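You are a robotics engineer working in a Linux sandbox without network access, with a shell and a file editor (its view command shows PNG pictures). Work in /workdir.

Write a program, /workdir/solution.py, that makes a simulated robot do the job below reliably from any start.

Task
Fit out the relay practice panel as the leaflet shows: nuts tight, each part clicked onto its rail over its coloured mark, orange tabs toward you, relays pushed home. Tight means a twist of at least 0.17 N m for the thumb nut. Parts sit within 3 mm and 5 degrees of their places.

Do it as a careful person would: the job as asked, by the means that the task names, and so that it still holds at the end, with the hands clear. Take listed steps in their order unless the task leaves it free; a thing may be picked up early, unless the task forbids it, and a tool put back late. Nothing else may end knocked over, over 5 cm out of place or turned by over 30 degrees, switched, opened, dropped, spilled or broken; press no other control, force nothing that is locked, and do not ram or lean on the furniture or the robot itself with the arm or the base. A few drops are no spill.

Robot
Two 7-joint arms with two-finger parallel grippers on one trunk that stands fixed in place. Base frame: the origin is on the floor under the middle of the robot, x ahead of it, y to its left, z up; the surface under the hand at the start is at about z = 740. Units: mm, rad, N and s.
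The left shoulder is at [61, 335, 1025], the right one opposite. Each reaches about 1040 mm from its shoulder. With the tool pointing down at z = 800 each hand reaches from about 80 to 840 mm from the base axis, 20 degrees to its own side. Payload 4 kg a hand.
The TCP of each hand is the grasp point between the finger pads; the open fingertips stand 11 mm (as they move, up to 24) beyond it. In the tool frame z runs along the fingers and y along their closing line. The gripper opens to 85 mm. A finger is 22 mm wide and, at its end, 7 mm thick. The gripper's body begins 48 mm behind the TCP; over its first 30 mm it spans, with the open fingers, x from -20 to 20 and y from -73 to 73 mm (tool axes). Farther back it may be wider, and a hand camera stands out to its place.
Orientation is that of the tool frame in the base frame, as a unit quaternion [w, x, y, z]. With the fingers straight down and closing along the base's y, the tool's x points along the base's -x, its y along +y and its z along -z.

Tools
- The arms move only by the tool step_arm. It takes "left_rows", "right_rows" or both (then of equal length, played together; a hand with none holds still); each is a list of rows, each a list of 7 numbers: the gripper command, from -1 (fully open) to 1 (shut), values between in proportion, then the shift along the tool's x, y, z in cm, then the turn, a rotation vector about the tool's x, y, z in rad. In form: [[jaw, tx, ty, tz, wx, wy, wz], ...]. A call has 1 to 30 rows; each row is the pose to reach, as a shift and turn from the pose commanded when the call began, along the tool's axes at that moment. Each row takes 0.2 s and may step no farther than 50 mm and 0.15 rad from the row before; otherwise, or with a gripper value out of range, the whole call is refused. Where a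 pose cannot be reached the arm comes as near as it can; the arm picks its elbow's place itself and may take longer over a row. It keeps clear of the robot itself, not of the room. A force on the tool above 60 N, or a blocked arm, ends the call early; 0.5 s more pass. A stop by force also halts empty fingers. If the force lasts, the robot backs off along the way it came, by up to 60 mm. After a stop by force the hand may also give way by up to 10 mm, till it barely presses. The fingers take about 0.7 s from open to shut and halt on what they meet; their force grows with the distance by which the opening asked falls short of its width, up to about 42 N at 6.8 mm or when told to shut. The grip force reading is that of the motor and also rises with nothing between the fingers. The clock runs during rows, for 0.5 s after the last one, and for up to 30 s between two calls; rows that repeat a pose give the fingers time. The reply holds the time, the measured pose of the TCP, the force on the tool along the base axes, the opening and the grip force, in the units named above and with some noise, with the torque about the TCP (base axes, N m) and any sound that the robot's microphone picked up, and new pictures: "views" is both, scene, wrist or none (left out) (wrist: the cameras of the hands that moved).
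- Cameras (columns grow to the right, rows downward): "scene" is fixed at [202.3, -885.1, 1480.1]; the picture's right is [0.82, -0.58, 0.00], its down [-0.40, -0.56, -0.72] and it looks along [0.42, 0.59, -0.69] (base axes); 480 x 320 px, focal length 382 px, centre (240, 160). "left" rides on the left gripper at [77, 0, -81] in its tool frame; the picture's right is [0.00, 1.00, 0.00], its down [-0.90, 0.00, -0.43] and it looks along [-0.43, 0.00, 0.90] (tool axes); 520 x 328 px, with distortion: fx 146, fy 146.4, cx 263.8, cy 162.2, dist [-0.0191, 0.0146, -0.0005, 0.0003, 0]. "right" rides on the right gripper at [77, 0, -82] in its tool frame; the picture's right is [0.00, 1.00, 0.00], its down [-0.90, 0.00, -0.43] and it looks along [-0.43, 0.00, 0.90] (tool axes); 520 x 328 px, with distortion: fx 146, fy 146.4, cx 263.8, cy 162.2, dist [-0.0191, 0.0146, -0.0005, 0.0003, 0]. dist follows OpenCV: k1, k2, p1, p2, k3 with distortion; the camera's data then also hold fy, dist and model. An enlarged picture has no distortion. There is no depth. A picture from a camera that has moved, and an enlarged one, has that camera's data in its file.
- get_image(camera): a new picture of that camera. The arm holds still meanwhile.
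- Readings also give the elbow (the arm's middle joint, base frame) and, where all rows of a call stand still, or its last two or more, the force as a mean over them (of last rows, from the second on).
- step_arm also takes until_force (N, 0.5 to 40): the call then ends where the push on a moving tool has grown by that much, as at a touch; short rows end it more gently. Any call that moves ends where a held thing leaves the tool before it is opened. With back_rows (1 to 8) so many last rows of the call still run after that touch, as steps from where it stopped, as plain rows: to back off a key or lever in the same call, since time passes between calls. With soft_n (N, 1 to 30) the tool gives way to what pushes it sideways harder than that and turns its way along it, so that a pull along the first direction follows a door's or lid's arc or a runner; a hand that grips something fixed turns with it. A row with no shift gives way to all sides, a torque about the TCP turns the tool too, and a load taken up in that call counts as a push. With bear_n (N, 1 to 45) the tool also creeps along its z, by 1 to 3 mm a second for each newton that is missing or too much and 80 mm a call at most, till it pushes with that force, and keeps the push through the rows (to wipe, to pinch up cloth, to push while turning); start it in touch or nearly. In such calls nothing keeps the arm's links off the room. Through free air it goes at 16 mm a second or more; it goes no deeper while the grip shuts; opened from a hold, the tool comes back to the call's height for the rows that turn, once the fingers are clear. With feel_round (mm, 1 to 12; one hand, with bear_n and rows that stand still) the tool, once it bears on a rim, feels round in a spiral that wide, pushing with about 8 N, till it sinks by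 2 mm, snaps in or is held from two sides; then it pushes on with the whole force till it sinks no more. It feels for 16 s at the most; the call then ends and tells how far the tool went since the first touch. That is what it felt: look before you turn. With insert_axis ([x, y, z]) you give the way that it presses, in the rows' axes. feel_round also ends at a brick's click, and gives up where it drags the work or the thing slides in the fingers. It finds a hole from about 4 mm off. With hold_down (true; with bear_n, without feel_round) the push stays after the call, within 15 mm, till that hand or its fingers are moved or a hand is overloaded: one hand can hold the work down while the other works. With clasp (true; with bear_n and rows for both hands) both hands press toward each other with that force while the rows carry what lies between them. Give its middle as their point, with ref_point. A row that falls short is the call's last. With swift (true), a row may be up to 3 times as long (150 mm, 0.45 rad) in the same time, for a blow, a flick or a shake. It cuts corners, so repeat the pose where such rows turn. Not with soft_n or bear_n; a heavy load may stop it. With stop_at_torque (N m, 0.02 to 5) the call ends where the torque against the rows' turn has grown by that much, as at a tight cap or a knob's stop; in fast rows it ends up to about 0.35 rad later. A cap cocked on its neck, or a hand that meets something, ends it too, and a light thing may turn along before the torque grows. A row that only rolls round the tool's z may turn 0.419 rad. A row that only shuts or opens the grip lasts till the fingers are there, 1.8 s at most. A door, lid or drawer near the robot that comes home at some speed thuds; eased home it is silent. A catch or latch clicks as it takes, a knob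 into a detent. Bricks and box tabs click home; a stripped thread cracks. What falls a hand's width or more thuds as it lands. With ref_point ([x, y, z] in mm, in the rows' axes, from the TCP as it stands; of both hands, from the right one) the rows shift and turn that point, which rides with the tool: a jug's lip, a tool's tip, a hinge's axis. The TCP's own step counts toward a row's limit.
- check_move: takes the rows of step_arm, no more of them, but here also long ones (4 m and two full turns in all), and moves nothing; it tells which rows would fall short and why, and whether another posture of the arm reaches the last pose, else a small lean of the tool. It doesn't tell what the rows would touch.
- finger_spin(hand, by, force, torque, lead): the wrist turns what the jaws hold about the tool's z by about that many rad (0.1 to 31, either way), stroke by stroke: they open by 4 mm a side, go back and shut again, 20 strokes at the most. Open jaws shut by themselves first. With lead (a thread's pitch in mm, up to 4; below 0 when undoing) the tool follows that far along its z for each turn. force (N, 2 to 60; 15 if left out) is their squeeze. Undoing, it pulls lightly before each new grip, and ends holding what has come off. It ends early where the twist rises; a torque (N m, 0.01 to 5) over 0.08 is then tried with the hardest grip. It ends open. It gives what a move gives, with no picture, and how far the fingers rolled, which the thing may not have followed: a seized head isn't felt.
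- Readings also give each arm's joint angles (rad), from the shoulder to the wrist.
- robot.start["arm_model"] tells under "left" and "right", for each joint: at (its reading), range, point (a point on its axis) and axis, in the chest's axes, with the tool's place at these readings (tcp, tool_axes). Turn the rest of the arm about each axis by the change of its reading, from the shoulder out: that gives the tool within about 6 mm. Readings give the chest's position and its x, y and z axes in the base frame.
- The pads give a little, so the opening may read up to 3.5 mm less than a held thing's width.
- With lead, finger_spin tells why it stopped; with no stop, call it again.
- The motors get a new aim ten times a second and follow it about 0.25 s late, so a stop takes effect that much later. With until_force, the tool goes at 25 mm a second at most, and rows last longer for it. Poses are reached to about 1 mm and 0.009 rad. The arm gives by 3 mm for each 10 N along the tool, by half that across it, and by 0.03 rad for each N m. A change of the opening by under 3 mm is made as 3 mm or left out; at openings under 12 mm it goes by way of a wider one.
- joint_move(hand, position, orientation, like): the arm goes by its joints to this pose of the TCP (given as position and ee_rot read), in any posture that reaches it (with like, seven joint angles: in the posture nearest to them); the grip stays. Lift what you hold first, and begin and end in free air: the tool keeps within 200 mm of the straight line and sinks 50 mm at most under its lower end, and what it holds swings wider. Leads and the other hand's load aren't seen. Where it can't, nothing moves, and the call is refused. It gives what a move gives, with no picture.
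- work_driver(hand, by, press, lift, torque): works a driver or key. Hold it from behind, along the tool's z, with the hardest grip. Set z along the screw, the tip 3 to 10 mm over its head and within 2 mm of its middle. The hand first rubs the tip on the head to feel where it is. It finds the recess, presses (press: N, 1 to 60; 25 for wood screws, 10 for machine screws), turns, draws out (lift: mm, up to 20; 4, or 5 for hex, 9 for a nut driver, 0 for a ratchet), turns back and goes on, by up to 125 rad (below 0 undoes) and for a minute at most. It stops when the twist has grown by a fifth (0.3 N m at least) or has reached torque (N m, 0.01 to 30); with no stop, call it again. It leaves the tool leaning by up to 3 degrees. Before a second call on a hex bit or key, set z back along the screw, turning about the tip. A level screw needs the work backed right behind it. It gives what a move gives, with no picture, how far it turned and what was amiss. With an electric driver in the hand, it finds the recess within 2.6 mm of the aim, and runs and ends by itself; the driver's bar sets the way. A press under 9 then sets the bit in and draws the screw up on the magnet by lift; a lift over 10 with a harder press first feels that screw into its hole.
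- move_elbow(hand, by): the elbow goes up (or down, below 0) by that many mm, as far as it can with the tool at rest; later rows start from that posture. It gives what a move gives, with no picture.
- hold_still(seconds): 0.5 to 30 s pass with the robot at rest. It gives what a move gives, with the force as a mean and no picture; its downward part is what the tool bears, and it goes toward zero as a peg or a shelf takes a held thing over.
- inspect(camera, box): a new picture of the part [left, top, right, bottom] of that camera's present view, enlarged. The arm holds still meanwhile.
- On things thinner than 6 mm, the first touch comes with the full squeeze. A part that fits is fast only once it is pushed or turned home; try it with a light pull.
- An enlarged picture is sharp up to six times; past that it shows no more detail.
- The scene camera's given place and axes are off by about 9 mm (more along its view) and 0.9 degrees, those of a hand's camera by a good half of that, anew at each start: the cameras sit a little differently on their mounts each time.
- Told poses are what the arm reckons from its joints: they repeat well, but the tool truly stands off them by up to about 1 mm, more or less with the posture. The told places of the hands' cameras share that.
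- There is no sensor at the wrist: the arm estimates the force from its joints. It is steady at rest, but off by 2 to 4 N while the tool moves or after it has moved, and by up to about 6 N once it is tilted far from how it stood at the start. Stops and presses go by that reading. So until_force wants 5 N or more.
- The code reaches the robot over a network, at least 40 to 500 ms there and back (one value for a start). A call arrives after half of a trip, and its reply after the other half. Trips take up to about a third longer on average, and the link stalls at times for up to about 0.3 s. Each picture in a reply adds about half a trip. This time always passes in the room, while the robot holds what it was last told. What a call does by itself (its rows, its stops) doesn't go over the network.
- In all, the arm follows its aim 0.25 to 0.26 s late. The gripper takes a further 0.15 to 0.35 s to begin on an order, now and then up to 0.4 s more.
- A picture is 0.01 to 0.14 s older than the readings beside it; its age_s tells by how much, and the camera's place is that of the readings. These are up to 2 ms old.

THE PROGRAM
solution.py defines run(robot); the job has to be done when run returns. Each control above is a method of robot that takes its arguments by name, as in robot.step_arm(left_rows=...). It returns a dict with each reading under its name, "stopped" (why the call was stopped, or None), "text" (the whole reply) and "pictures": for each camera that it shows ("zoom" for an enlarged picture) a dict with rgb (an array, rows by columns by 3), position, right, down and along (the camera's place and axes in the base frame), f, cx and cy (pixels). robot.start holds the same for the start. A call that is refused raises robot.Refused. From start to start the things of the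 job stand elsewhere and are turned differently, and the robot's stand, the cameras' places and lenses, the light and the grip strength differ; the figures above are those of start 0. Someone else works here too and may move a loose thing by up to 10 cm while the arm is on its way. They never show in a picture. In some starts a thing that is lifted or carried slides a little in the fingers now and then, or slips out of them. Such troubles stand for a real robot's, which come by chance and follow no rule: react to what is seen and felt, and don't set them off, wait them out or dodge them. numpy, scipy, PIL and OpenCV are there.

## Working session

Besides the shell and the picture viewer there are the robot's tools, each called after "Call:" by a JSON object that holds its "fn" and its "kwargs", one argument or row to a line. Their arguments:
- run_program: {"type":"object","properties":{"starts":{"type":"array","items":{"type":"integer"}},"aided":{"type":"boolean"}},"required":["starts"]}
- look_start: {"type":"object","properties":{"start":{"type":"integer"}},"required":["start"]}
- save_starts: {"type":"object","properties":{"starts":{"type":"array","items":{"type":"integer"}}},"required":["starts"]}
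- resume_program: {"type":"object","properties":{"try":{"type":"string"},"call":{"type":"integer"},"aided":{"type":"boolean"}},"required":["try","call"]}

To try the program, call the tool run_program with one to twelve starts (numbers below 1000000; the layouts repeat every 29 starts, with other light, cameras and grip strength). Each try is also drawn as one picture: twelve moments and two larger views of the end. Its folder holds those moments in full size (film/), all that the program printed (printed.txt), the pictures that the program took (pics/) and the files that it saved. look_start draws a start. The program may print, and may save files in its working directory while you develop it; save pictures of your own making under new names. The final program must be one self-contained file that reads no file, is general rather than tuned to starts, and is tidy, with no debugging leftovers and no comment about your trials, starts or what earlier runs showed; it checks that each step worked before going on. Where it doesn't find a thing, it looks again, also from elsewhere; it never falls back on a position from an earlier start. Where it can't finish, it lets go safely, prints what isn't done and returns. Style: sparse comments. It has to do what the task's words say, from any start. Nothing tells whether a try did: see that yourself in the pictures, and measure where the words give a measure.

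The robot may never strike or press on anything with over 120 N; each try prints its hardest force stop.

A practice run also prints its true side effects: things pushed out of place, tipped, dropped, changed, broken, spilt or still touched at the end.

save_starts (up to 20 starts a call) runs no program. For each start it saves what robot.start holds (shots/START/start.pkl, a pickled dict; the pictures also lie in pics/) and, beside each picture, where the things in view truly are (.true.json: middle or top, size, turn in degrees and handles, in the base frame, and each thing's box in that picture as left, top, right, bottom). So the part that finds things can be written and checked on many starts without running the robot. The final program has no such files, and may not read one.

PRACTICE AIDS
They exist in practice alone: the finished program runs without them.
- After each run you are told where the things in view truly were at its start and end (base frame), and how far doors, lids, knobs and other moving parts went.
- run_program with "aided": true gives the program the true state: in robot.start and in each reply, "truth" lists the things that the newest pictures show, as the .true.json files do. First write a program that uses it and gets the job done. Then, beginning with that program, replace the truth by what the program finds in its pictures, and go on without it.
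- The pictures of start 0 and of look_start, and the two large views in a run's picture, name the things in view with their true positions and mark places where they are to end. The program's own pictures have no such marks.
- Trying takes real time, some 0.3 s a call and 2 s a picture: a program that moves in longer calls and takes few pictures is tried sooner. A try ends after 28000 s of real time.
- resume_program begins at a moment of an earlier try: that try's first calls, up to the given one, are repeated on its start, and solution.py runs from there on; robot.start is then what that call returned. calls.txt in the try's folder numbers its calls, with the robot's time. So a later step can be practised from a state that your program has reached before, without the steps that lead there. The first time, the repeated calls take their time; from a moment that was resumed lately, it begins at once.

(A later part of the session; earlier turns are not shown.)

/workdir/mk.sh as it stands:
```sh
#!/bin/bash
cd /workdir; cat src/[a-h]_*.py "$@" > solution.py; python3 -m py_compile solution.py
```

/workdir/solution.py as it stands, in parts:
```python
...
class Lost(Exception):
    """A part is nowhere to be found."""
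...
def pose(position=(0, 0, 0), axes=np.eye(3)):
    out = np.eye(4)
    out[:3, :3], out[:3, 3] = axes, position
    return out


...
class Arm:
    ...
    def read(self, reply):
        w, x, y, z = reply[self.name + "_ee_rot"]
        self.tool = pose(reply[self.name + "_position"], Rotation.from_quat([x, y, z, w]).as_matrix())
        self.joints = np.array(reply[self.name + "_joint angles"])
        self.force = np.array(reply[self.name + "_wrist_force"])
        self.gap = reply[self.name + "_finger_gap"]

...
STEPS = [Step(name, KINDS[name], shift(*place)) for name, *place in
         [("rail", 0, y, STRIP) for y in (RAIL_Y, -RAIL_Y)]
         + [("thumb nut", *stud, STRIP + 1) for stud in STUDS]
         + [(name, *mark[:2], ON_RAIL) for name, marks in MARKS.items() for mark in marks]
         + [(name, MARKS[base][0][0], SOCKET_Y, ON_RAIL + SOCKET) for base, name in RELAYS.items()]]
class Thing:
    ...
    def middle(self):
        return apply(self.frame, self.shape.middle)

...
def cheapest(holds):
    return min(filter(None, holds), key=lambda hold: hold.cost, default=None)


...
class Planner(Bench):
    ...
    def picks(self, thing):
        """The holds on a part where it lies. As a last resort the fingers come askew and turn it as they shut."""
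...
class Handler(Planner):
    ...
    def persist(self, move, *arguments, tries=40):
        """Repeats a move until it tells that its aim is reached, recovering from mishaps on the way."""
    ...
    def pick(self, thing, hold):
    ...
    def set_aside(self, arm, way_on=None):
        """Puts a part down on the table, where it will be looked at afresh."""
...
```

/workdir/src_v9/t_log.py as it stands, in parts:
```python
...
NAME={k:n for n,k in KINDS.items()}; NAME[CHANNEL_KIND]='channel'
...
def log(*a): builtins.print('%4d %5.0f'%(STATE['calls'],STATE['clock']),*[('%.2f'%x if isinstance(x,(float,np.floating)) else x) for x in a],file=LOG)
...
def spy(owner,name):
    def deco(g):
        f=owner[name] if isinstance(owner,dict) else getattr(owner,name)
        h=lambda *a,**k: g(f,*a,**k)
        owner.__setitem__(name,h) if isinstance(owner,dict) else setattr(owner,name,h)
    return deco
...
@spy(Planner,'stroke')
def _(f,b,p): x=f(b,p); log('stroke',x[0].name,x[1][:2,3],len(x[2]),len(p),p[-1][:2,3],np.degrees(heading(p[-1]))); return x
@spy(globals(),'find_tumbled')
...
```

View /workdir/runs/039_start136/pics/000_scene.png

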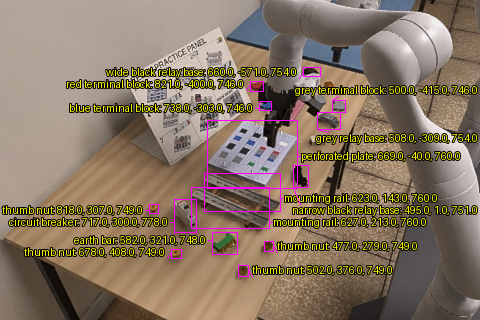

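```bash
cd /workdir && for r in 028_start78 037_start136; do echo $r; grep -n -A22 "===== clear relay" runs/$r/log.txt | cut -c1-170 | tail -60; done
```

```text
028_start78
300: 982  2053 ===== clear relay real 2299 cpu 109
301- 984  2055 pick clear relay [ 690.5 -387.7  750.3] right y[0 1 0] z[-1.  0.  0.] w26 cost 6.50 room 14.70
302- 992  2072   take [ 0.1 -0.3 -0.3 -0.   0.1  0.1] gap 28.10 F [0.7 0.3 1.8]
303- 995  2075   held [ 0.2  0.  -0.  -0.  -0.   0. ] 0.78
304- 995  2075 hand_over [ 578.6 -231.   849.2] y[1 0 0] z[ 0.  -0.5 -0.9] w21 6.50
305- 997  2079   held [-0.1  0.  -0.  -0.  -0.   0. ] 0.80
306- 999  2083   held [-0.1 -0.  -0.  -0.  -0.   0. ] 0.80
307-1004  2089   take [-0.1 -0.1 -0.1 -0.3  0.4 -0.3] gap 21.60 F [-1.   0.1 -0.1]
308-1007  2092   held [ 0.1  0.1  0.   0.   0.  -0. ] 0.63
309-1008  2092 seat left y[1 0 0] z[ 0.  -0.5 -0.9] w21
310-1013  2109   held [-0. -0. -0. -0.  0.  0.] 0.64
311-1017  2113   held [-0. -0. -0. -0.  0.  0.] 0.65
312-1020  2117   touch [-0.6 -0.1  5.1 -0.   0.3 -0.4] F [ 0.7 -0.8  1.2]
313-1028  2126      > step_arm None ['heard: snap']
314-1029  2128   push True 5.1:5 5.0:8 4.6:13 4.1:17 3.7:19 3.1:22 2.8:27 0.6:28 0.6:1 side [-4.4  3.4] [-1.  -0.2  0.6 -1.   0.3 -0.3]
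315-1033  2131   SEATED [-0.5  0.9 -0.  -0.  -0.   0. ] 0.78
316:1033  2131 ===== clear relay real 2402 cpu 112
317-1035  2134 pick clear relay [ 922.2 -356.3  750.3] right y[0 0 1] z[-0.7  0.7  0. ] w42 cost 14.78 room 13.23
318-1045  2158   take [ 0.3  0.2  0.7  0.4 -0.   0.1] gap 42.10 F [3.  1.9 5.3]
319-1048  2162   held [-3.9  0.1  6.1 -0.   5.3  0. ] 0.59
320-1048  2162   SHIFTED False
321-1048  2162 hand_over [ 573.8 -231.1  843.5] y[1 0 0] z[ 0.  -0.2 -1. ] w21 6.16
322-1050  2165   held [-0. -0. -0. -0.  0.  0.] 0.53
323-1052  2170   held [ 0.  0.  0. -0.  0.  0.] 0.54
324-1057  2176   take [-0.3  0.3  0.3  0.2 -0.  -0.2] gap 21.60 F [-1.1  0.  -1.1]
325-1060  2179   held [ -4.2   0.1   5.8   0.  -10.2  -0. ] 0.63
326-1061  2179   SHIFTED False
327-1061  2179 hand_over [ 566.3 -237.7  930.6] y[0 1 0] z[0. 0. 1.] w26 8.28
328-1065  2193   held [ 0.5 -0.  -0.  -0.   0.   0. ] 0.67
329-1068  2202   held [-0.  0.  0. -0. -0.  0.] 0.68
330-1073  2208   take [-0.4  0.1  0.4 -0.   0.1 -0. ] gap 28.30 F [ 2.4 -2.5  1.5]
331-1076  2211   held [ 0.4  0.2 -0.  -0.  -0.  -0. ] 0.58
332-1077  2211 hand_over [ 568.6 -237.2  933.5] y[0 1 0] z[-0.5  0.  -0.9] w26 5.28
333-1082  2226   held [ 0.1 -0.  -0.   0.   0.  -0. ] 0.69
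334-1085  2234   held [ 0.2 -0.  -0.   0.   0.  -0. ] 0.68
335-1090  2240   take [-0.6 -0.2  0.2 -0.3 -0.2 -0.2] gap 28.80 F [ 3.5 -0.1 -1.4]
336-1093  2243   held [ 0.1  0.1 -0.   0.  -0.  -0. ] 0.70
337-1094  2243 seat left y[0 1 0] z[-0.5  0.  -0.9] w26
338-1099  2256   held [ 0.3  0.  -0.   0.   0.  -0. ] 0.77
037_start136
```

```bash
cd /workdir && sed -i 's/x\[0\].name,x\[1\]\[:2,3\]/x[0].name,x[1].tool[:2,3]/' src/t_log.py && cat > src/t_e8.py <<'EOF'


@spy(Fitter,'fit_part')
def _(f,b,st):
    st=next(s for s in STEPS if s.name=='clear relay')
    far=max((t for t in b.loose if t.kind is st.kind),key=lambda t:t.middle[0])
    for t in [t for t in b.loose if t is not far and t.kind is st.kind]:
        b.loose.remove(t); b.fixtures.append(t.body)
    b.missing=lambda: collections.Counter({st.kind:1} if not any(t.kind is st.kind for t in b.loose+[a.load for a in b.arms if a.load]) else {})
    def seat(arm,s):
        log('AT SEAT'); raise Lost('enough')
    b.seat=seat
    for t in sorted(b.loose,key=lambda t:-t.middle[0]):
        if t is not far and np.linalg.norm(t.middle-far.middle)<135 and 'relay' not in NAME[t.kind] and NAME[t.kind]!='timer':
            h=cheapest(b.picks(t))
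            if h: b.pick(t,h); b.set_aside(h.arm); b.fixtures.append((t.shape,pose(b.last_place-t.middle)@t.frame))
    b.persist(b.advance,st,tries=8)
EOF
./mk.sh src/t_log.py src/t_e8.py src/t_run.py && cat src/t_run.py | head -8
```

```text
final_run=run; T0=time.time()
def run(robot):
    STATE['start']=dict(robot.start)
    try: final_run(Spy(robot))
    except Exception: log(traceback.format_exc()); print('CRASHED')
    log('end real %.0f cpu %.0f MB %.0f'%(time.time()-T0,time.process_time(),resource.getrusage(0).ru_maxrss/1e3))
```

Call:
{"fn": "run_program", "kwargs": {
  "starts": [136,78,49,107],
  "aided": true
}}

```text
start 136: the program ran to its end; ended at 532 s after 283 calls; force stops 0; side effects: none; picture: runs/040_start136/film.png
truly, at the start (base frame, mm): perforated plate middle [669.0, -40.0, 760.0], turned 89.0 degrees; mounting rail middle [623.0, 143.0, 760.0], turned -3.0 degrees; mounting rail middle [627.0, 213.0, 760.0], turned -3.0 degrees; thumb nut middle [502.0, 376.0, 749.0], turned 22.0 degrees; thumb nut middle [818.0, 307.0, 749.0], turned 42.0 degrees; thumb nut middle [678.0, 408.0, 749.0], turned 96.0 degrees; thumb nut middle [477.0, 279.0, 749.0], turned 83.0 degrees; wide black relay base middle [660.0, -571.0, 754.0], turned -123.0 degrees; narrow black relay base middle [495.0, 1.0, 751.0], turned -144.0 degrees; grey relay base middle [508.0, -309.0, 754.0], turned 78.0 degrees; blue relay base middle [769.0, -550.0, 751.0], turned -17.0 degrees; circuit breaker middle [717.0, 300.0, 778.0], turned -115.0 degrees; earth bar middle [582.0, 321.0, 748.0], turned 161.0 degrees; grey terminal block middle [500.0, -415.0, 746.0], turned -166.0 degrees; blue terminal block middle [738.0, -303.0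, 746.0], turned -173.0 degrees; red terminal block middle [821.0, -400.0, 746.0], turned 133.0 degrees
truly, at the end (base frame, mm): perforated plate middle [669.0, -40.0, 760.0], turned 89.0 degrees; mounting rail middle [623.0, 143.0, 760.0], turned -3.0 degrees; mounting rail middle [627.0, 213.0, 760.0], turned -3.0 degrees; thumb nut middle [502.0, 376.0, 749.0], turned 22.0 degrees; thumb nut middle [818.0, 307.0, 749.0], turned 42.0 degrees; thumb nut middle [678.0, 408.0, 749.0], turned 96.0 degrees; thumb nut middle [477.0, 279.0, 749.0], turned 83.0 degrees; wide black relay base middle [660.0, -571.0, 754.0], turned -123.0 degrees; narrow black relay base middle [495.0, 1.0, 751.0], turned -144.0 degrees; grey relay base middle [508.0, -309.0, 754.0], turned 78.0 degrees; blue relay base middle [769.0, -550.0, 751.0], turned -17.0 degrees; circuit breaker middle [717.0, 300.0, 778.0], turned -115.0 degrees; earth bar middle [582.0, 321.0, 748.0], turned 161.0 degrees; grey terminal block middle [500.0, -415.0, 746.0], turned -166.0 degrees; blue terminal block middle [738.0, -303.0, 746.0], turned -173.0 degrees; red terminal block middle [558.0, -238.0, 746.0], turned -1.0 degrees
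Stopped: enough. Not done: fit the rail; fit the rail; fit the thumb nut; fit the thumb nut; fit the thumb nut; fit the thumb nut; fit the circuit breaker; fit the earth bar; fit the red block; fit the grey block; fit the grey block; fit the blue block; fit the narrow black base; fit the blue base; fit the wide black base; fit the grey base; fit the clear relay; fit the clear relay; fit the amber relay; fit the timer; turn the orange tabs toward the robot

start 78: the program ran to its end; ended at 393 s after 246 calls; force stops 0; side effects: none; picture: runs/040_start78/film.png
truly, at the start (base frame, mm): perforated plate middle [669.0, -40.0, 760.0], turned 89.0 degrees; mounting rail middle [623.0, 143.0, 760.0], turned -3.0 degrees; mounting rail middle [627.0, 213.0, 760.0], turned -3.0 degrees; thumb nut middle [502.0, 376.0, 749.0], turned 22.0 degrees; thumb nut middle [818.0, 307.0, 749.0], turned 42.0 degrees; thumb nut middle [678.0, 408.0, 749.0], turned 96.0 degrees; thumb nut middle [477.0, 279.0, 749.0], turned 83.0 degrees; wide black relay base middle [660.0, -571.0, 754.0], turned -123.0 degrees; narrow black relay base middle [495.0, 1.0, 751.0], turned -144.0 degrees; grey relay base middle [508.0, -309.0, 754.0], turned 78.0 degrees; blue relay base middle [769.0, -550.0, 751.0], turned -17.0 degrees; circuit breaker middle [717.0, 300.0, 778.0], turned -115.0 degrees; earth bar middle [582.0, 321.0, 748.0], turned 161.0 degrees; grey terminal block middle [500.0, -415.0, 746.0], turned -166.0 degrees; blue terminal block middle [738.0, -303.0, 746.0], turned -173.0 degrees; red terminal block middle [821.0, -400.0, 746.0], turned 133.0 degrees
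truly, at the end (base frame, mm): perforated plate middle [669.0, -40.0, 760.0], turned 89.0 degrees; mounting rail middle [623.0, 143.0, 760.0], turned -3.0 degrees; mounting rail middle [627.0, 213.0, 760.0], turned -3.0 degrees; thumb nut middle [502.0, 376.0, 749.0], turned 22.0 degrees; thumb nut middle [818.0, 307.0, 749.0], turned 42.0 degrees; thumb nut middle [678.0, 408.0, 749.0], turned 96.0 degrees; thumb nut middle [477.0, 279.0, 749.0], turned 83.0 degrees; wide black relay base middle [660.0, -571.0, 754.0], turned -123.0 degrees; narrow black relay base middle [495.0, 1.0, 751.0], turned -144.0 degrees; grey relay base middle [508.0, -309.0, 754.0], turned 78.0 degrees; blue relay base middle [769.0, -550.0, 751.0], turned -17.0 degrees; circuit breaker middle [717.0, 300.0, 778.0], turned -115.0 degrees; earth bar middle [582.0, 321.0, 748.0], turned 161.0 degrees; grey terminal block middle [500.0, -415.0, 746.0], turned -166.0 degrees; blue terminal block middle [738.0, -303.0, 746.0], turned -173.0 degrees; red terminal block middle [556.0, -240.0, 746.0], turned -1.0 degrees
Stopped: enough. Not done: fit the rail; fit the rail; fit the thumb nut; fit the thumb nut; fit the thumb nut; fit the thumb nut; fit the circuit breaker; fit the earth bar; fit the red block; fit the grey block; fit the grey block; fit the blue block; fit the narrow black base; fit the blue base; fit the wide black base; fit the grey base; fit the clear relay; fit the clear relay; fit the amber relay; fit the timer; turn the orange tabs toward the robot

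start 49: the program ran to its end; ended at 414 s after 246 calls; force stops 0; side effects: none; picture: runs/040_start49/film.png
truly, at the start (base frame, mm): perforated plate middle [669.0, -40.0, 760.0], turned 89.0 degrees; mounting rail middle [623.0, 143.0, 760.0], turned -3.0 degrees; mounting rail middle [627.0, 213.0, 760.0], turned -3.0 degrees; thumb nut middle [502.0, 376.0, 749.0], turned 22.0 degrees; thumb nut middle [818.0, 307.0, 749.0], turned 42.0 degrees; thumb nut middle [678.0, 408.0, 749.0], turned 96.0 degrees; thumb nut middle [477.0, 279.0, 749.0], turned 83.0 degrees; wide black relay base middle [660.0, -571.0, 754.0], turned -123.0 degrees; narrow black relay base middle [495.0, 1.0, 751.0], turned -144.0 degrees; grey relay base middle [508.0, -309.0, 754.0], turned 78.0 degrees; blue relay base middle [769.0, -550.0, 751.0], turned -17.0 degrees; circuit breaker middle [717.0, 300.0, 778.0], turned -115.0 degrees; earth bar middle [582.0, 321.0, 748.0], turned 161.0 degrees; grey terminal block middle [500.0, -415.0, 746.0], turned -166.0 degrees; blue terminal block middle [738.0, -303.0, 746.0], turned -173.0 degrees; red terminal block middle [821.0, -400.0, 746.0], turned 133.0 degrees
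truly, at the end (base frame, mm): perforated plate middle [669.0, -40.0, 760.0], turned 89.0 degrees; mounting rail middle [623.0, 143.0, 760.0], turned -3.0 degrees; mounting rail middle [627.0, 213.0, 760.0], turned -3.0 degrees; thumb nut middle [502.0, 376.0, 749.0], turned 22.0 degrees; thumb nut middle [818.0, 307.0, 749.0], turned 42.0 degrees; thumb nut middle [678.0, 408.0, 749.0], turned 96.0 degrees; thumb nut middle [477.0, 279.0, 749.0], turned 83.0 degrees; wide black relay base middle [660.0, -571.0, 754.0], turned -123.0 degrees; narrow black relay base middle [495.0, 1.0, 751.0], turned -144.0 degrees; grey relay base middle [508.0, -309.0, 754.0], turned 78.0 degrees; blue relay base middle [769.0, -550.0, 751.0], turned -17.0 degrees; circuit breaker middle [717.0, 300.0, 778.0], turned -115.0 degrees; earth bar middle [582.0, 321.0, 748.0], turned 161.0 degrees; grey terminal block middle [500.0, -415.0, 746.0], turned -166.0 degrees; blue terminal block middle [738.0, -303.0, 746.0], turned -173.0 degrees; red terminal block middle [555.0, -241.0, 746.0], turned -1.0 degrees
Stopped: enough. Not done: fit the rail; fit the rail; fit the thumb nut; fit the thumb nut; fit the thumb nut; fit the thumb nut; fit the circuit breaker; fit the earth bar; fit the red block; fit the grey block; fit the grey block; fit the blue block; fit the narrow black base; fit the blue base; fit the wide black base; fit the grey base; fit the clear relay; fit the clear relay; fit the amber relay; fit the timer; turn the orange tabs toward the robot

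start 107: the program ran to its end; ended at 463 s after 267 calls; force stops 0; side effects: none; picture: runs/040_start107/film.png
truly, at the start (base frame, mm): perforated plate middle [669.0, -40.0, 760.0], turned 89.0 degrees; mounting rail middle [623.0, 143.0, 760.0], turned -3.0 degrees; mounting rail middle [627.0, 213.0, 760.0], turned -3.0 degrees; thumb nut middle [502.0, 376.0, 749.0], turned 22.0 degrees; thumb nut middle [818.0, 307.0, 749.0], turned 42.0 degrees; thumb nut middle [678.0, 408.0, 749.0], turned 96.0 degrees; thumb nut middle [477.0, 279.0, 749.0], turned 83.0 degrees; wide black relay base middle [660.0, -571.0, 754.0], turned -123.0 degrees; narrow black relay base middle [495.0, 1.0, 751.0], turned -144.0 degrees; grey relay base middle [508.0, -309.0, 754.0], turned 78.0 degrees; blue relay base middle [769.0, -550.0, 751.0], turned -17.0 degrees; circuit breaker middle [717.0, 300.0, 778.0], turned -115.0 degrees; earth bar middle [582.0, 321.0, 748.0], turned 161.0 degrees; grey terminal block middle [500.0, -415.0, 746.0], turned -166.0 degrees; blue terminal block middle [738.0, -303.0, 746.0], turned -173.0 degrees; red terminal block middle [821.0, -400.0, 746.0], turned 133.0 degrees
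truly, at the end (base frame, mm): perforated plate middle [669.0, -40.0, 760.0], turned 89.0 degrees; mounting rail middle [623.0, 143.0, 760.0], turned -3.0 degrees; mounting rail middle [627.0, 213.0, 760.0], turned -3.0 degrees; thumb nut middle [502.0, 376.0, 749.0], turned 22.0 degrees; thumb nut middle [818.0, 307.0, 749.0], turned 42.0 degrees; thumb nut middle [678.0, 408.0, 749.0], turned 96.0 degrees; thumb nut middle [477.0, 279.0, 749.0], turned 83.0 degrees; wide black relay base middle [660.0, -571.0, 754.0], turned -123.0 degrees; narrow black relay base middle [495.0, 1.0, 751.0], turned -144.0 degrees; grey relay base middle [508.0, -309.0, 754.0], turned 78.0 degrees; blue relay base middle [769.0, -550.0, 751.0], turned -17.0 degrees; circuit breaker middle [717.0, 300.0, 778.0], turned -115.0 degrees; earth bar middle [582.0, 321.0, 748.0], turned 161.0 degrees; grey terminal block middle [500.0, -415.0, 746.0], turned -166.0 degrees; blue terminal block middle [738.0, -303.0, 746.0], turned -173.0 degrees; red terminal block middle [556.0, -240.0, 746.0], turned -1.0 degrees
Stopped: enough. Not done: fit the rail; fit the rail; fit the thumb nut; fit the thumb nut; fit the thumb nut; fit the thumb nut; fit the circuit breaker; fit the earth bar; fit the red block; fit the grey block; fit the grey block; fit the blue block; fit the narrow black base; fit the blue base; fit the wide black base; fit the grey base; fit the clear relay; fit the clear relay; fit the amber relay; fit the timer; turn the orange tabs toward the robot
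```

```bash
cd /workdir && ./mk.sh && for r in 136 78 49 107; do echo == $r; grep -A70 -m1 "pick clear relay" runs/040_start$r/log.txt | cut -c1-150 | grep -v "identify" ; done
```

```text
== 136
 167   284 pick clear relay [ 922.4 -356.3  750.3] right y[0 0 1] z[-0.7  0.7  0. ] w42 cost 21.00 room 8.27
 175   305 TROUBLE the fingers did not shut on the part as they should @ ule_as_main _run_code <module> run run persist advance fetch pick take
 175   305   take [-0.5 -0.4 -0.2  0.1 -0.2  0.1] gap 47.40 F [-0.2  1.3  2.6]
 188   331 stock: missing []
 188   331 pick clear relay [ 923.4 -357.4  750.3] right y[ 0  0 -1] z[-0.7  0.7  0. ] w42 cost 21.00 room 10.13
 195   346 TROUBLE the fingers did not shut on the part as they should @ ule_as_main _run_code <module> run run persist advance fetch pick take
 195   346   take [ 0.1  0.  -0.3  0.4  0.3  0.2] gap 47.40 F [-1.2  0.6  0.8]
 207   367 stock: missing []
 207   367 pick clear relay [ 925.1 -358.7  750.3] right y[ 0  0 -1] z[-0.7  0.7  0. ] w42 cost 23.68 room 1.79
 214   382   take [ 0.4 -0.5  0.1  0.2  0.1 -0.1] gap 44.40 F [-0.6 -0.1  3. ]
 217   386   held [-1.5  0.8  4.6 -0.  -1.2  0. ] 0.35
 217   386   SHIFTED True
 217   386 set_aside
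 220   398   touch [ 2.3 -0.8 -3.2 -0.1  0.1  0.2] [-0.4 -1.   0.1]
 231   418 stock: missing []
 231   418 pick clear relay [ 520.3 -110.   750.3] left y[0 1 0] z[-1.  0.  0.] w26 cost 3.68 room 17.05
 236   431 TROUBLE something has been moved @ n_module_as_main _run_code <module> run run persist advance fetch pick
 248   449 stock: missing []
 248   449 pick clear relay [486.1 -62.7 750.3] left y[0 1 0] z[-1.  0.  0.] w26 cost 3.68 room 8.74
 257   470   take [-0.7 -0.2  0.7  0.1 -0.   0.2] gap 28.10 F [ 0.8 -1.5  0.4]
 260   474   held [-1.2 -0.  -0.  -0.   0.  -0. ] 0.60
 260   474 hand_over [524.8 -73.5 843.4] y[ 0 -1  0] z[ 0.  0. -1.] w26 3.68
 263   484   held [ 0.6 -0.6 -0.  -0.  -0.   0. ] 0.73
 265   488   held [ 0.1 -0.  -0.  -0.  -0.   0. ] 0.75
 270   495   take [-1.3 -0.  -0.4 -0.1 -0.1  0.2] gap 28.10 F [-1.3  1.4  1.9]
 273   498   held [-0.2  0.5 -0.   0.  -0.  -0. ] 0.69
 274   498 AT SEAT
 274   498 set_aside
 279   522   touch [ -0.5   0.3 -13.4   0.1  -0.1  -0.1] [-1.   1.7 -0.3]
 283   532 end real 504 cpu 79 MB 263
== 78
 167   233 pick clear relay [ 922.9 -356.8  750.3] right y[0 0 1] z[-0.7  0.7  0. ] w42 cost 21.00 room 9.04
 175   251 TROUBLE the fingers did not shut on the part as they should @ ule_as_main _run_code <module> run run persist advance fetch pick take
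 175   251   take [-0.8 -0.3 -0.1  0.1 -0.4  0.6] gap 46.70 F [0.7 1.9 3.7]
 188   274 stock: missing []
 188   274 pick clear relay [ 924.1 -357.6  750.3] right y[ 0  0 -1] z[-0.7  0.7  0. ] w42 cost 23.08 room 0.79
 195   289   take [ 0.3 -0.7 -0.1 -0.1  0.3  0.1] gap 44.40 F [2.3 2.  4.5]
 198   293   held [ 0.1  0.4  0.  -0.   0.   0. ] 0.27
 198   293   SHIFTED True
 198   293 set_aside
 201   303   touch [ 5.6  0.3 -6.2 -0.2 -0.2 -0.2] [ 3.7 -0.5  3.3]
 212   321 stock: missing []
 212   321 pick clear relay [ 518.7 -112.3  750.3] left y[0 1 0] z[-1.  0.  0.] w26 cost 3.69 room 16.83
 220   338   take [ 0.1  0.1 -1.  -0.2 -0.2  0. ] gap 28.10 F [-1.1 -0.4  3.1]
 223   341   held [-0.1 -0.1 -0.   0.  -0.   0. ] 0.67
 223   341 hand_over [524.8 -71.5 843.4] y[ 0 -1  0] z[ 0.  0. -1.] w26 3.69
 226   350   held [ 0.1 -0.  -0.  -0.  -0.   0. ] 0.81
 228   353   held [ 0. -0. -0. -0.  0.  0.] 0.84
 233   359   take [ 0.7 -0.3  0.1 -0.3 -0.1  0.2] gap 28.10 F [0.7 0.9 2.3]
 236   362   held [-0.2  0.6  0.   0.   0.  -0. ] 0.72
 237   362 AT SEAT
 237   362 set_aside
 242   384   touch [ -0.3  -0.4 -14.8  -0.1   0.1  -0.1] [0.3 0.4 3. ]
 246   393 end real 407 cpu 69 MB 264
== 49
 167   248 pick clear relay [ 922.6 -357.9  750.3] right y[0 0 1] z[-0.7  0.7  0. ] w42 cost 21.00 room 7.55
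 175   268 TROUBLE the fingers did not shut on the part as they should @ ule_as_main _run_code <module> run run persist advance fetch pick take
 175   268   take [-0.  -0.3 -0.3  0.2 -0.1  0.3] gap 46.80 F [ 1.2 -1.   5.4]
 188   291 stock: missing []
 188   291 pick clear relay [ 923.7 -359.9  750.3] right y[ 0  0 -1] z[-0.7  0.7  0. ] w42 cost 21.65 room 4.38
 195   306   take [ 0.3  0.8  0.1 -0.  -0.2  0. ] gap 42.90 F [ 2.  -2.5  3.5]
 198   310   held [-2.5  0.9  6.3 -0.   5.5  0. ] 0.55
 198   310   SHIFTED True
 198   310 set_aside
 201   321   touch [ 0.8  0.6 -2.6  0.2  0.2  0.1] [-1.3 -3.   2.6]
 212   339 stock: missing []
 212   339 pick clear relay [ 520.7 -114.   750.3] left y[0 1 0] z[-1.  0.  0.] w26 cost 3.70 room 13.49
 220   356   take [-0.2  0.3  0.2 -0.2 -0.5 -0. ] gap 27.90 F [0.7 1.  2. ]
 223   360   held [-0.5 -0.2  0.   0.  -0.   0. ] 0.69
 223   360 hand_over [524.8 -73.5 843.4] y[ 0 -1  0] z[ 0.  0. -1.] w26 3.70
 226   369   held [ 0.3 -0.  -0.   0.  -0.  -0. ] 0.79
 228   372   held [-0.  0. -0.  0. -0.  0.] 0.83
 233   378   take [-0.1  0.4 -0.7  0.2  0.2 -0.2] gap 27.90 F [-0.1 -2.3  0.7]
 236   382   held [-0.4  0.4  0.  -0.  -0.   0. ] 0.64
 237   382 AT SEAT
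 237   382 set_aside
 242   404   touch [  0.2   0.5 -13.7   0.2   0.1  -0.1] [ 1.8 -1.3  2.3]
 246   414 end real 421 cpu 71 MB 264
== 107
 168   259 pick clear relay [ 923.1 -356.3  750.3] right y[0 0 1] z[-0.7  0.7  0. ] w42 cost 21.00 room 8.87
 176   279 TROUBLE the fingers did not shut on the part as they should @ ule_as_main _run_code <module> run run persist advance fetch pick take
 176   279   take [ 1.4  0.   0.7 -0.1  0.  -0.3] gap 47.30 F [ 1.2 -3.1  0.9]
 189   304 stock: missing []
 189   304 pick clear relay [ 923.3 -357.2  750.3] right y[ 0  0 -1] z[-0.7  0.7  0. ] w42 cost 21.00 room 9.71
 196   318 TROUBLE the fingers did not shut on the part as they should @ ule_as_main _run_code <module> run run persist advance fetch pick take
 196   318   take [ 0.1 -0.4 -0.   0.   0.1  0.1] gap 47.30 F [-0.1 -0.8  0.6]
 208   337 stock: missing []
 208   337 pick clear relay [ 924.  -358.3  750.3] right y[ 0  0 -1] z[-0.7  0.7  0. ] w42 cost 22.94 room 3.65
 215   351   take [ 0.7 -0.8 -0.1 -0.2  0.3  0.2] gap 42.80 F [ 0.1 -2.2  1.1]
 218   355   held [-4.   0.5  5.6 -0.   2.6  0. ] 0.46
 218   355   SHIFTED True
 218   355 set_aside
 232   384 stock: missing []
 232   384 pick clear relay [ 519.7 -113.   750.3] left y[0 1 0] z[-1.  0.  0.] w26 cost 3.72 room 13.59
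 241   404   take [-0.2 -0.3 -0.7 -0.2  0.4  0.1] gap 28.00 F [1.4 0.  0.6]
 244   408   held [ 0.3 -0.2 -0.  -0.  -0.   0. ] 0.69
 244   408 hand_over [524.8 -73.4 843.4] y[ 0 -1  0] z[ 0.  0. -1.] w26 3.72
 247   418   held [ 0.3 -0.1 -0.  -0.   0.   0. ] 0.80
 249   421   held [ 0.  0. -0. -0.  0.  0.] 0.80
 254   427   take [ 0.1 -0.3 -0.2 -0.   0.   0.3] gap 28.00 F [-0.2 -1.8  0.4]
 257   431   held [-0.1  0.2  0.   0.  -0.  -0. ] 0.71
 258   431 AT SEAT
 258   431 set_aside
 263   453   touch [ -0.3   0.2 -14.2   0.1  -0.2   0.1] [-1.1 -2.8 -0.4]
 267   463 end real 458 cpu 74 MB 264
```

```bash
cd /workdir; awk 'length>120' solution.py; grep -n "#" solution.py | cut -c1-150; head -30 solution.py; python3 - <<'EOF'
import ast,re
s=open('/workdir/solution.py').read(); t=ast.parse(s)
names=set()
for n in ast.walk(t):
    if isinstance(n,(ast.FunctionDef,ast.ClassDef)): names.add(n.name)
for n in t.body:
    if isinstance(n,ast.Assign):
        for x in ast.walk(n.targets[0]):
            if isinstance(x,ast.Name): names.add(x.id)
    if isinstance(n,(ast.Import,ast.ImportFrom)):
        for a in n.names: names.add(a.asname or a.name)
print('used once:',[n for n in names if len(re.findall(r'\b%s\b'%n,s))<2])
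EOF
```

```text
28:# ---------------------------------------------------------------- geometry
104:# ---------------------------------------------------------------- shapes
277:# x, y, half width and half length of the coloured marks
323:# ---------------------------------------------------------------- pictures
651:        # The holes repeat, and so do the rails' edges: the other edges and the outer holes tell which hole is which.
676:# ---------------------------------------------------------------- arms
895:# ---------------------------------------------------------------- kinds of parts
941:    end_to_end = slab(3, 3, -PIN_LENGTH, shape.corners[:, 2].max())  # slim, so that a pad covers several pins
1109:# ---------------------------------------------------------------- finding things
1274:            # A nut's plain top suits a picture of its underside nearly as well.
1360:# ---------------------------------------------------------------- the bench: looking and getting about
1373:        self.yaws = collections.deque((0.5, 1.3, -0.3))  # rotated to look from another side after a vain search
1375:        self.fitted = []  # poses in the plate's frame
1622:# ---------------------------------------------------------------- planning
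1624:Hold = collections.namedtuple("Hold", "cost arm grip frame room")  # frame: the pose of the part
1625:HAND_OVER, SET_ASIDE = 3.0, 12.0  # costs, on the scale of the grips' costs
1818:# ---------------------------------------------------------------- handling parts
1949:        # Unless the part has plainly slid, the earlier pictures of this grip have a say too.
2005:# ---------------------------------------------------------------- doing the job
2008:THREAD = 5.8  # how far a nut runs down its stud
2009:FACING = -PI / 2  # the plate's heading with the orange tabs toward the robot
2049:        # A terminal block comes down a little apart from its neighbour.
2063:        # What the camera tells worst is how far the part is from it, so further tries vary that.
2165:        # A nut that is snug gets a short turn only, as the loose plate might turn along.
"""Fits out the relay practice panel. Lengths in mm, poses as 4x4 matrices in the base frame."""
import collections
import contextlib
import copy
import dataclasses
import functools
import itertools

import cv2
import numpy as np
from scipy import ndimage
from scipy.optimize import least_squares
from scipy.spatial import ConvexHull, cKDTree
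from scipy.spatial.transform import Rotation

PI = np.pi
X, Y, Z = np.eye(3)


class Trouble(Exception):
    """A step did not work."""


class Lost(Exception):
    """A part is nowhere to be found."""


# ---------------------------------------------------------------- geometry

def rotation(vector):
used once: []
```

View /workdir/v/mis0.png

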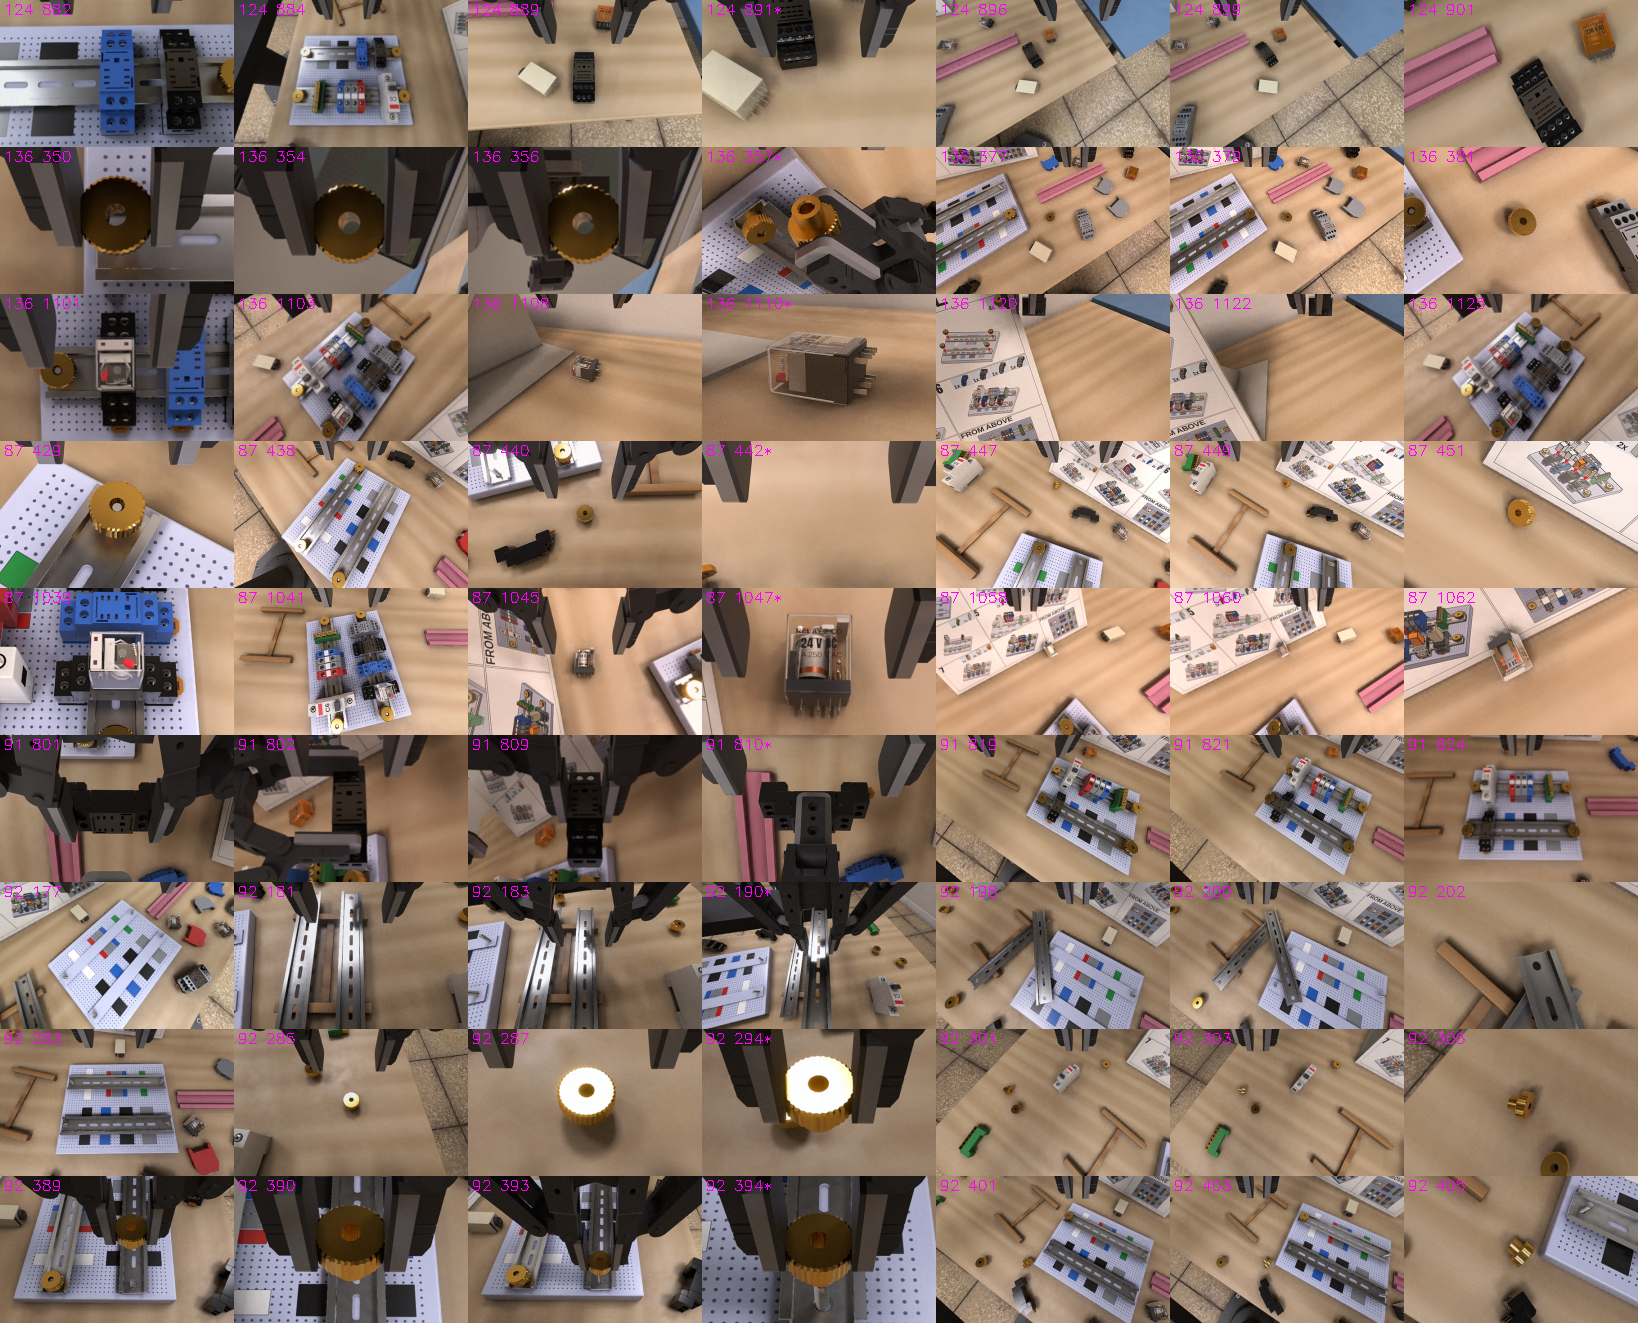

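```bash
cd /workdir && ./mk.sh && cp solution.py solution_v9_clean.py.bak && md5sum solution.py && tail -20 solution.py; df -h /workdir | tail -1
```

```text
e93c47c9705345d3d27dfc22dbb82bee  solution.py
                self.persist(self.set_aside, arm, tries=3)
        for arm in self.arms:
            with contextlib.suppress(Trouble):
                self.park(arm)


def run(robot):
    fitter = Fitter(robot)
    jobs = [("find the parts", functools.partial(fitter.persist, fitter.survey, tries=3))]
    jobs += [(f"fit the {step.name}", functools.partial(fitter.fit_part, step)) for step in STEPS]
    jobs += [("turn the orange tabs toward the robot", fitter.turn_to_face)]
    try:
        while jobs:
            jobs[0][1]()
            jobs.pop(0)
    except (Trouble, Lost) as trouble:
        print(f"Stopped: {trouble}. Not done:", "; ".join(name for name, _ in jobs))
    else:
        print("The panel is fitted out.")
    fitter.clear_hands()
/dev/vda        252G   14G   68G  17% /
```

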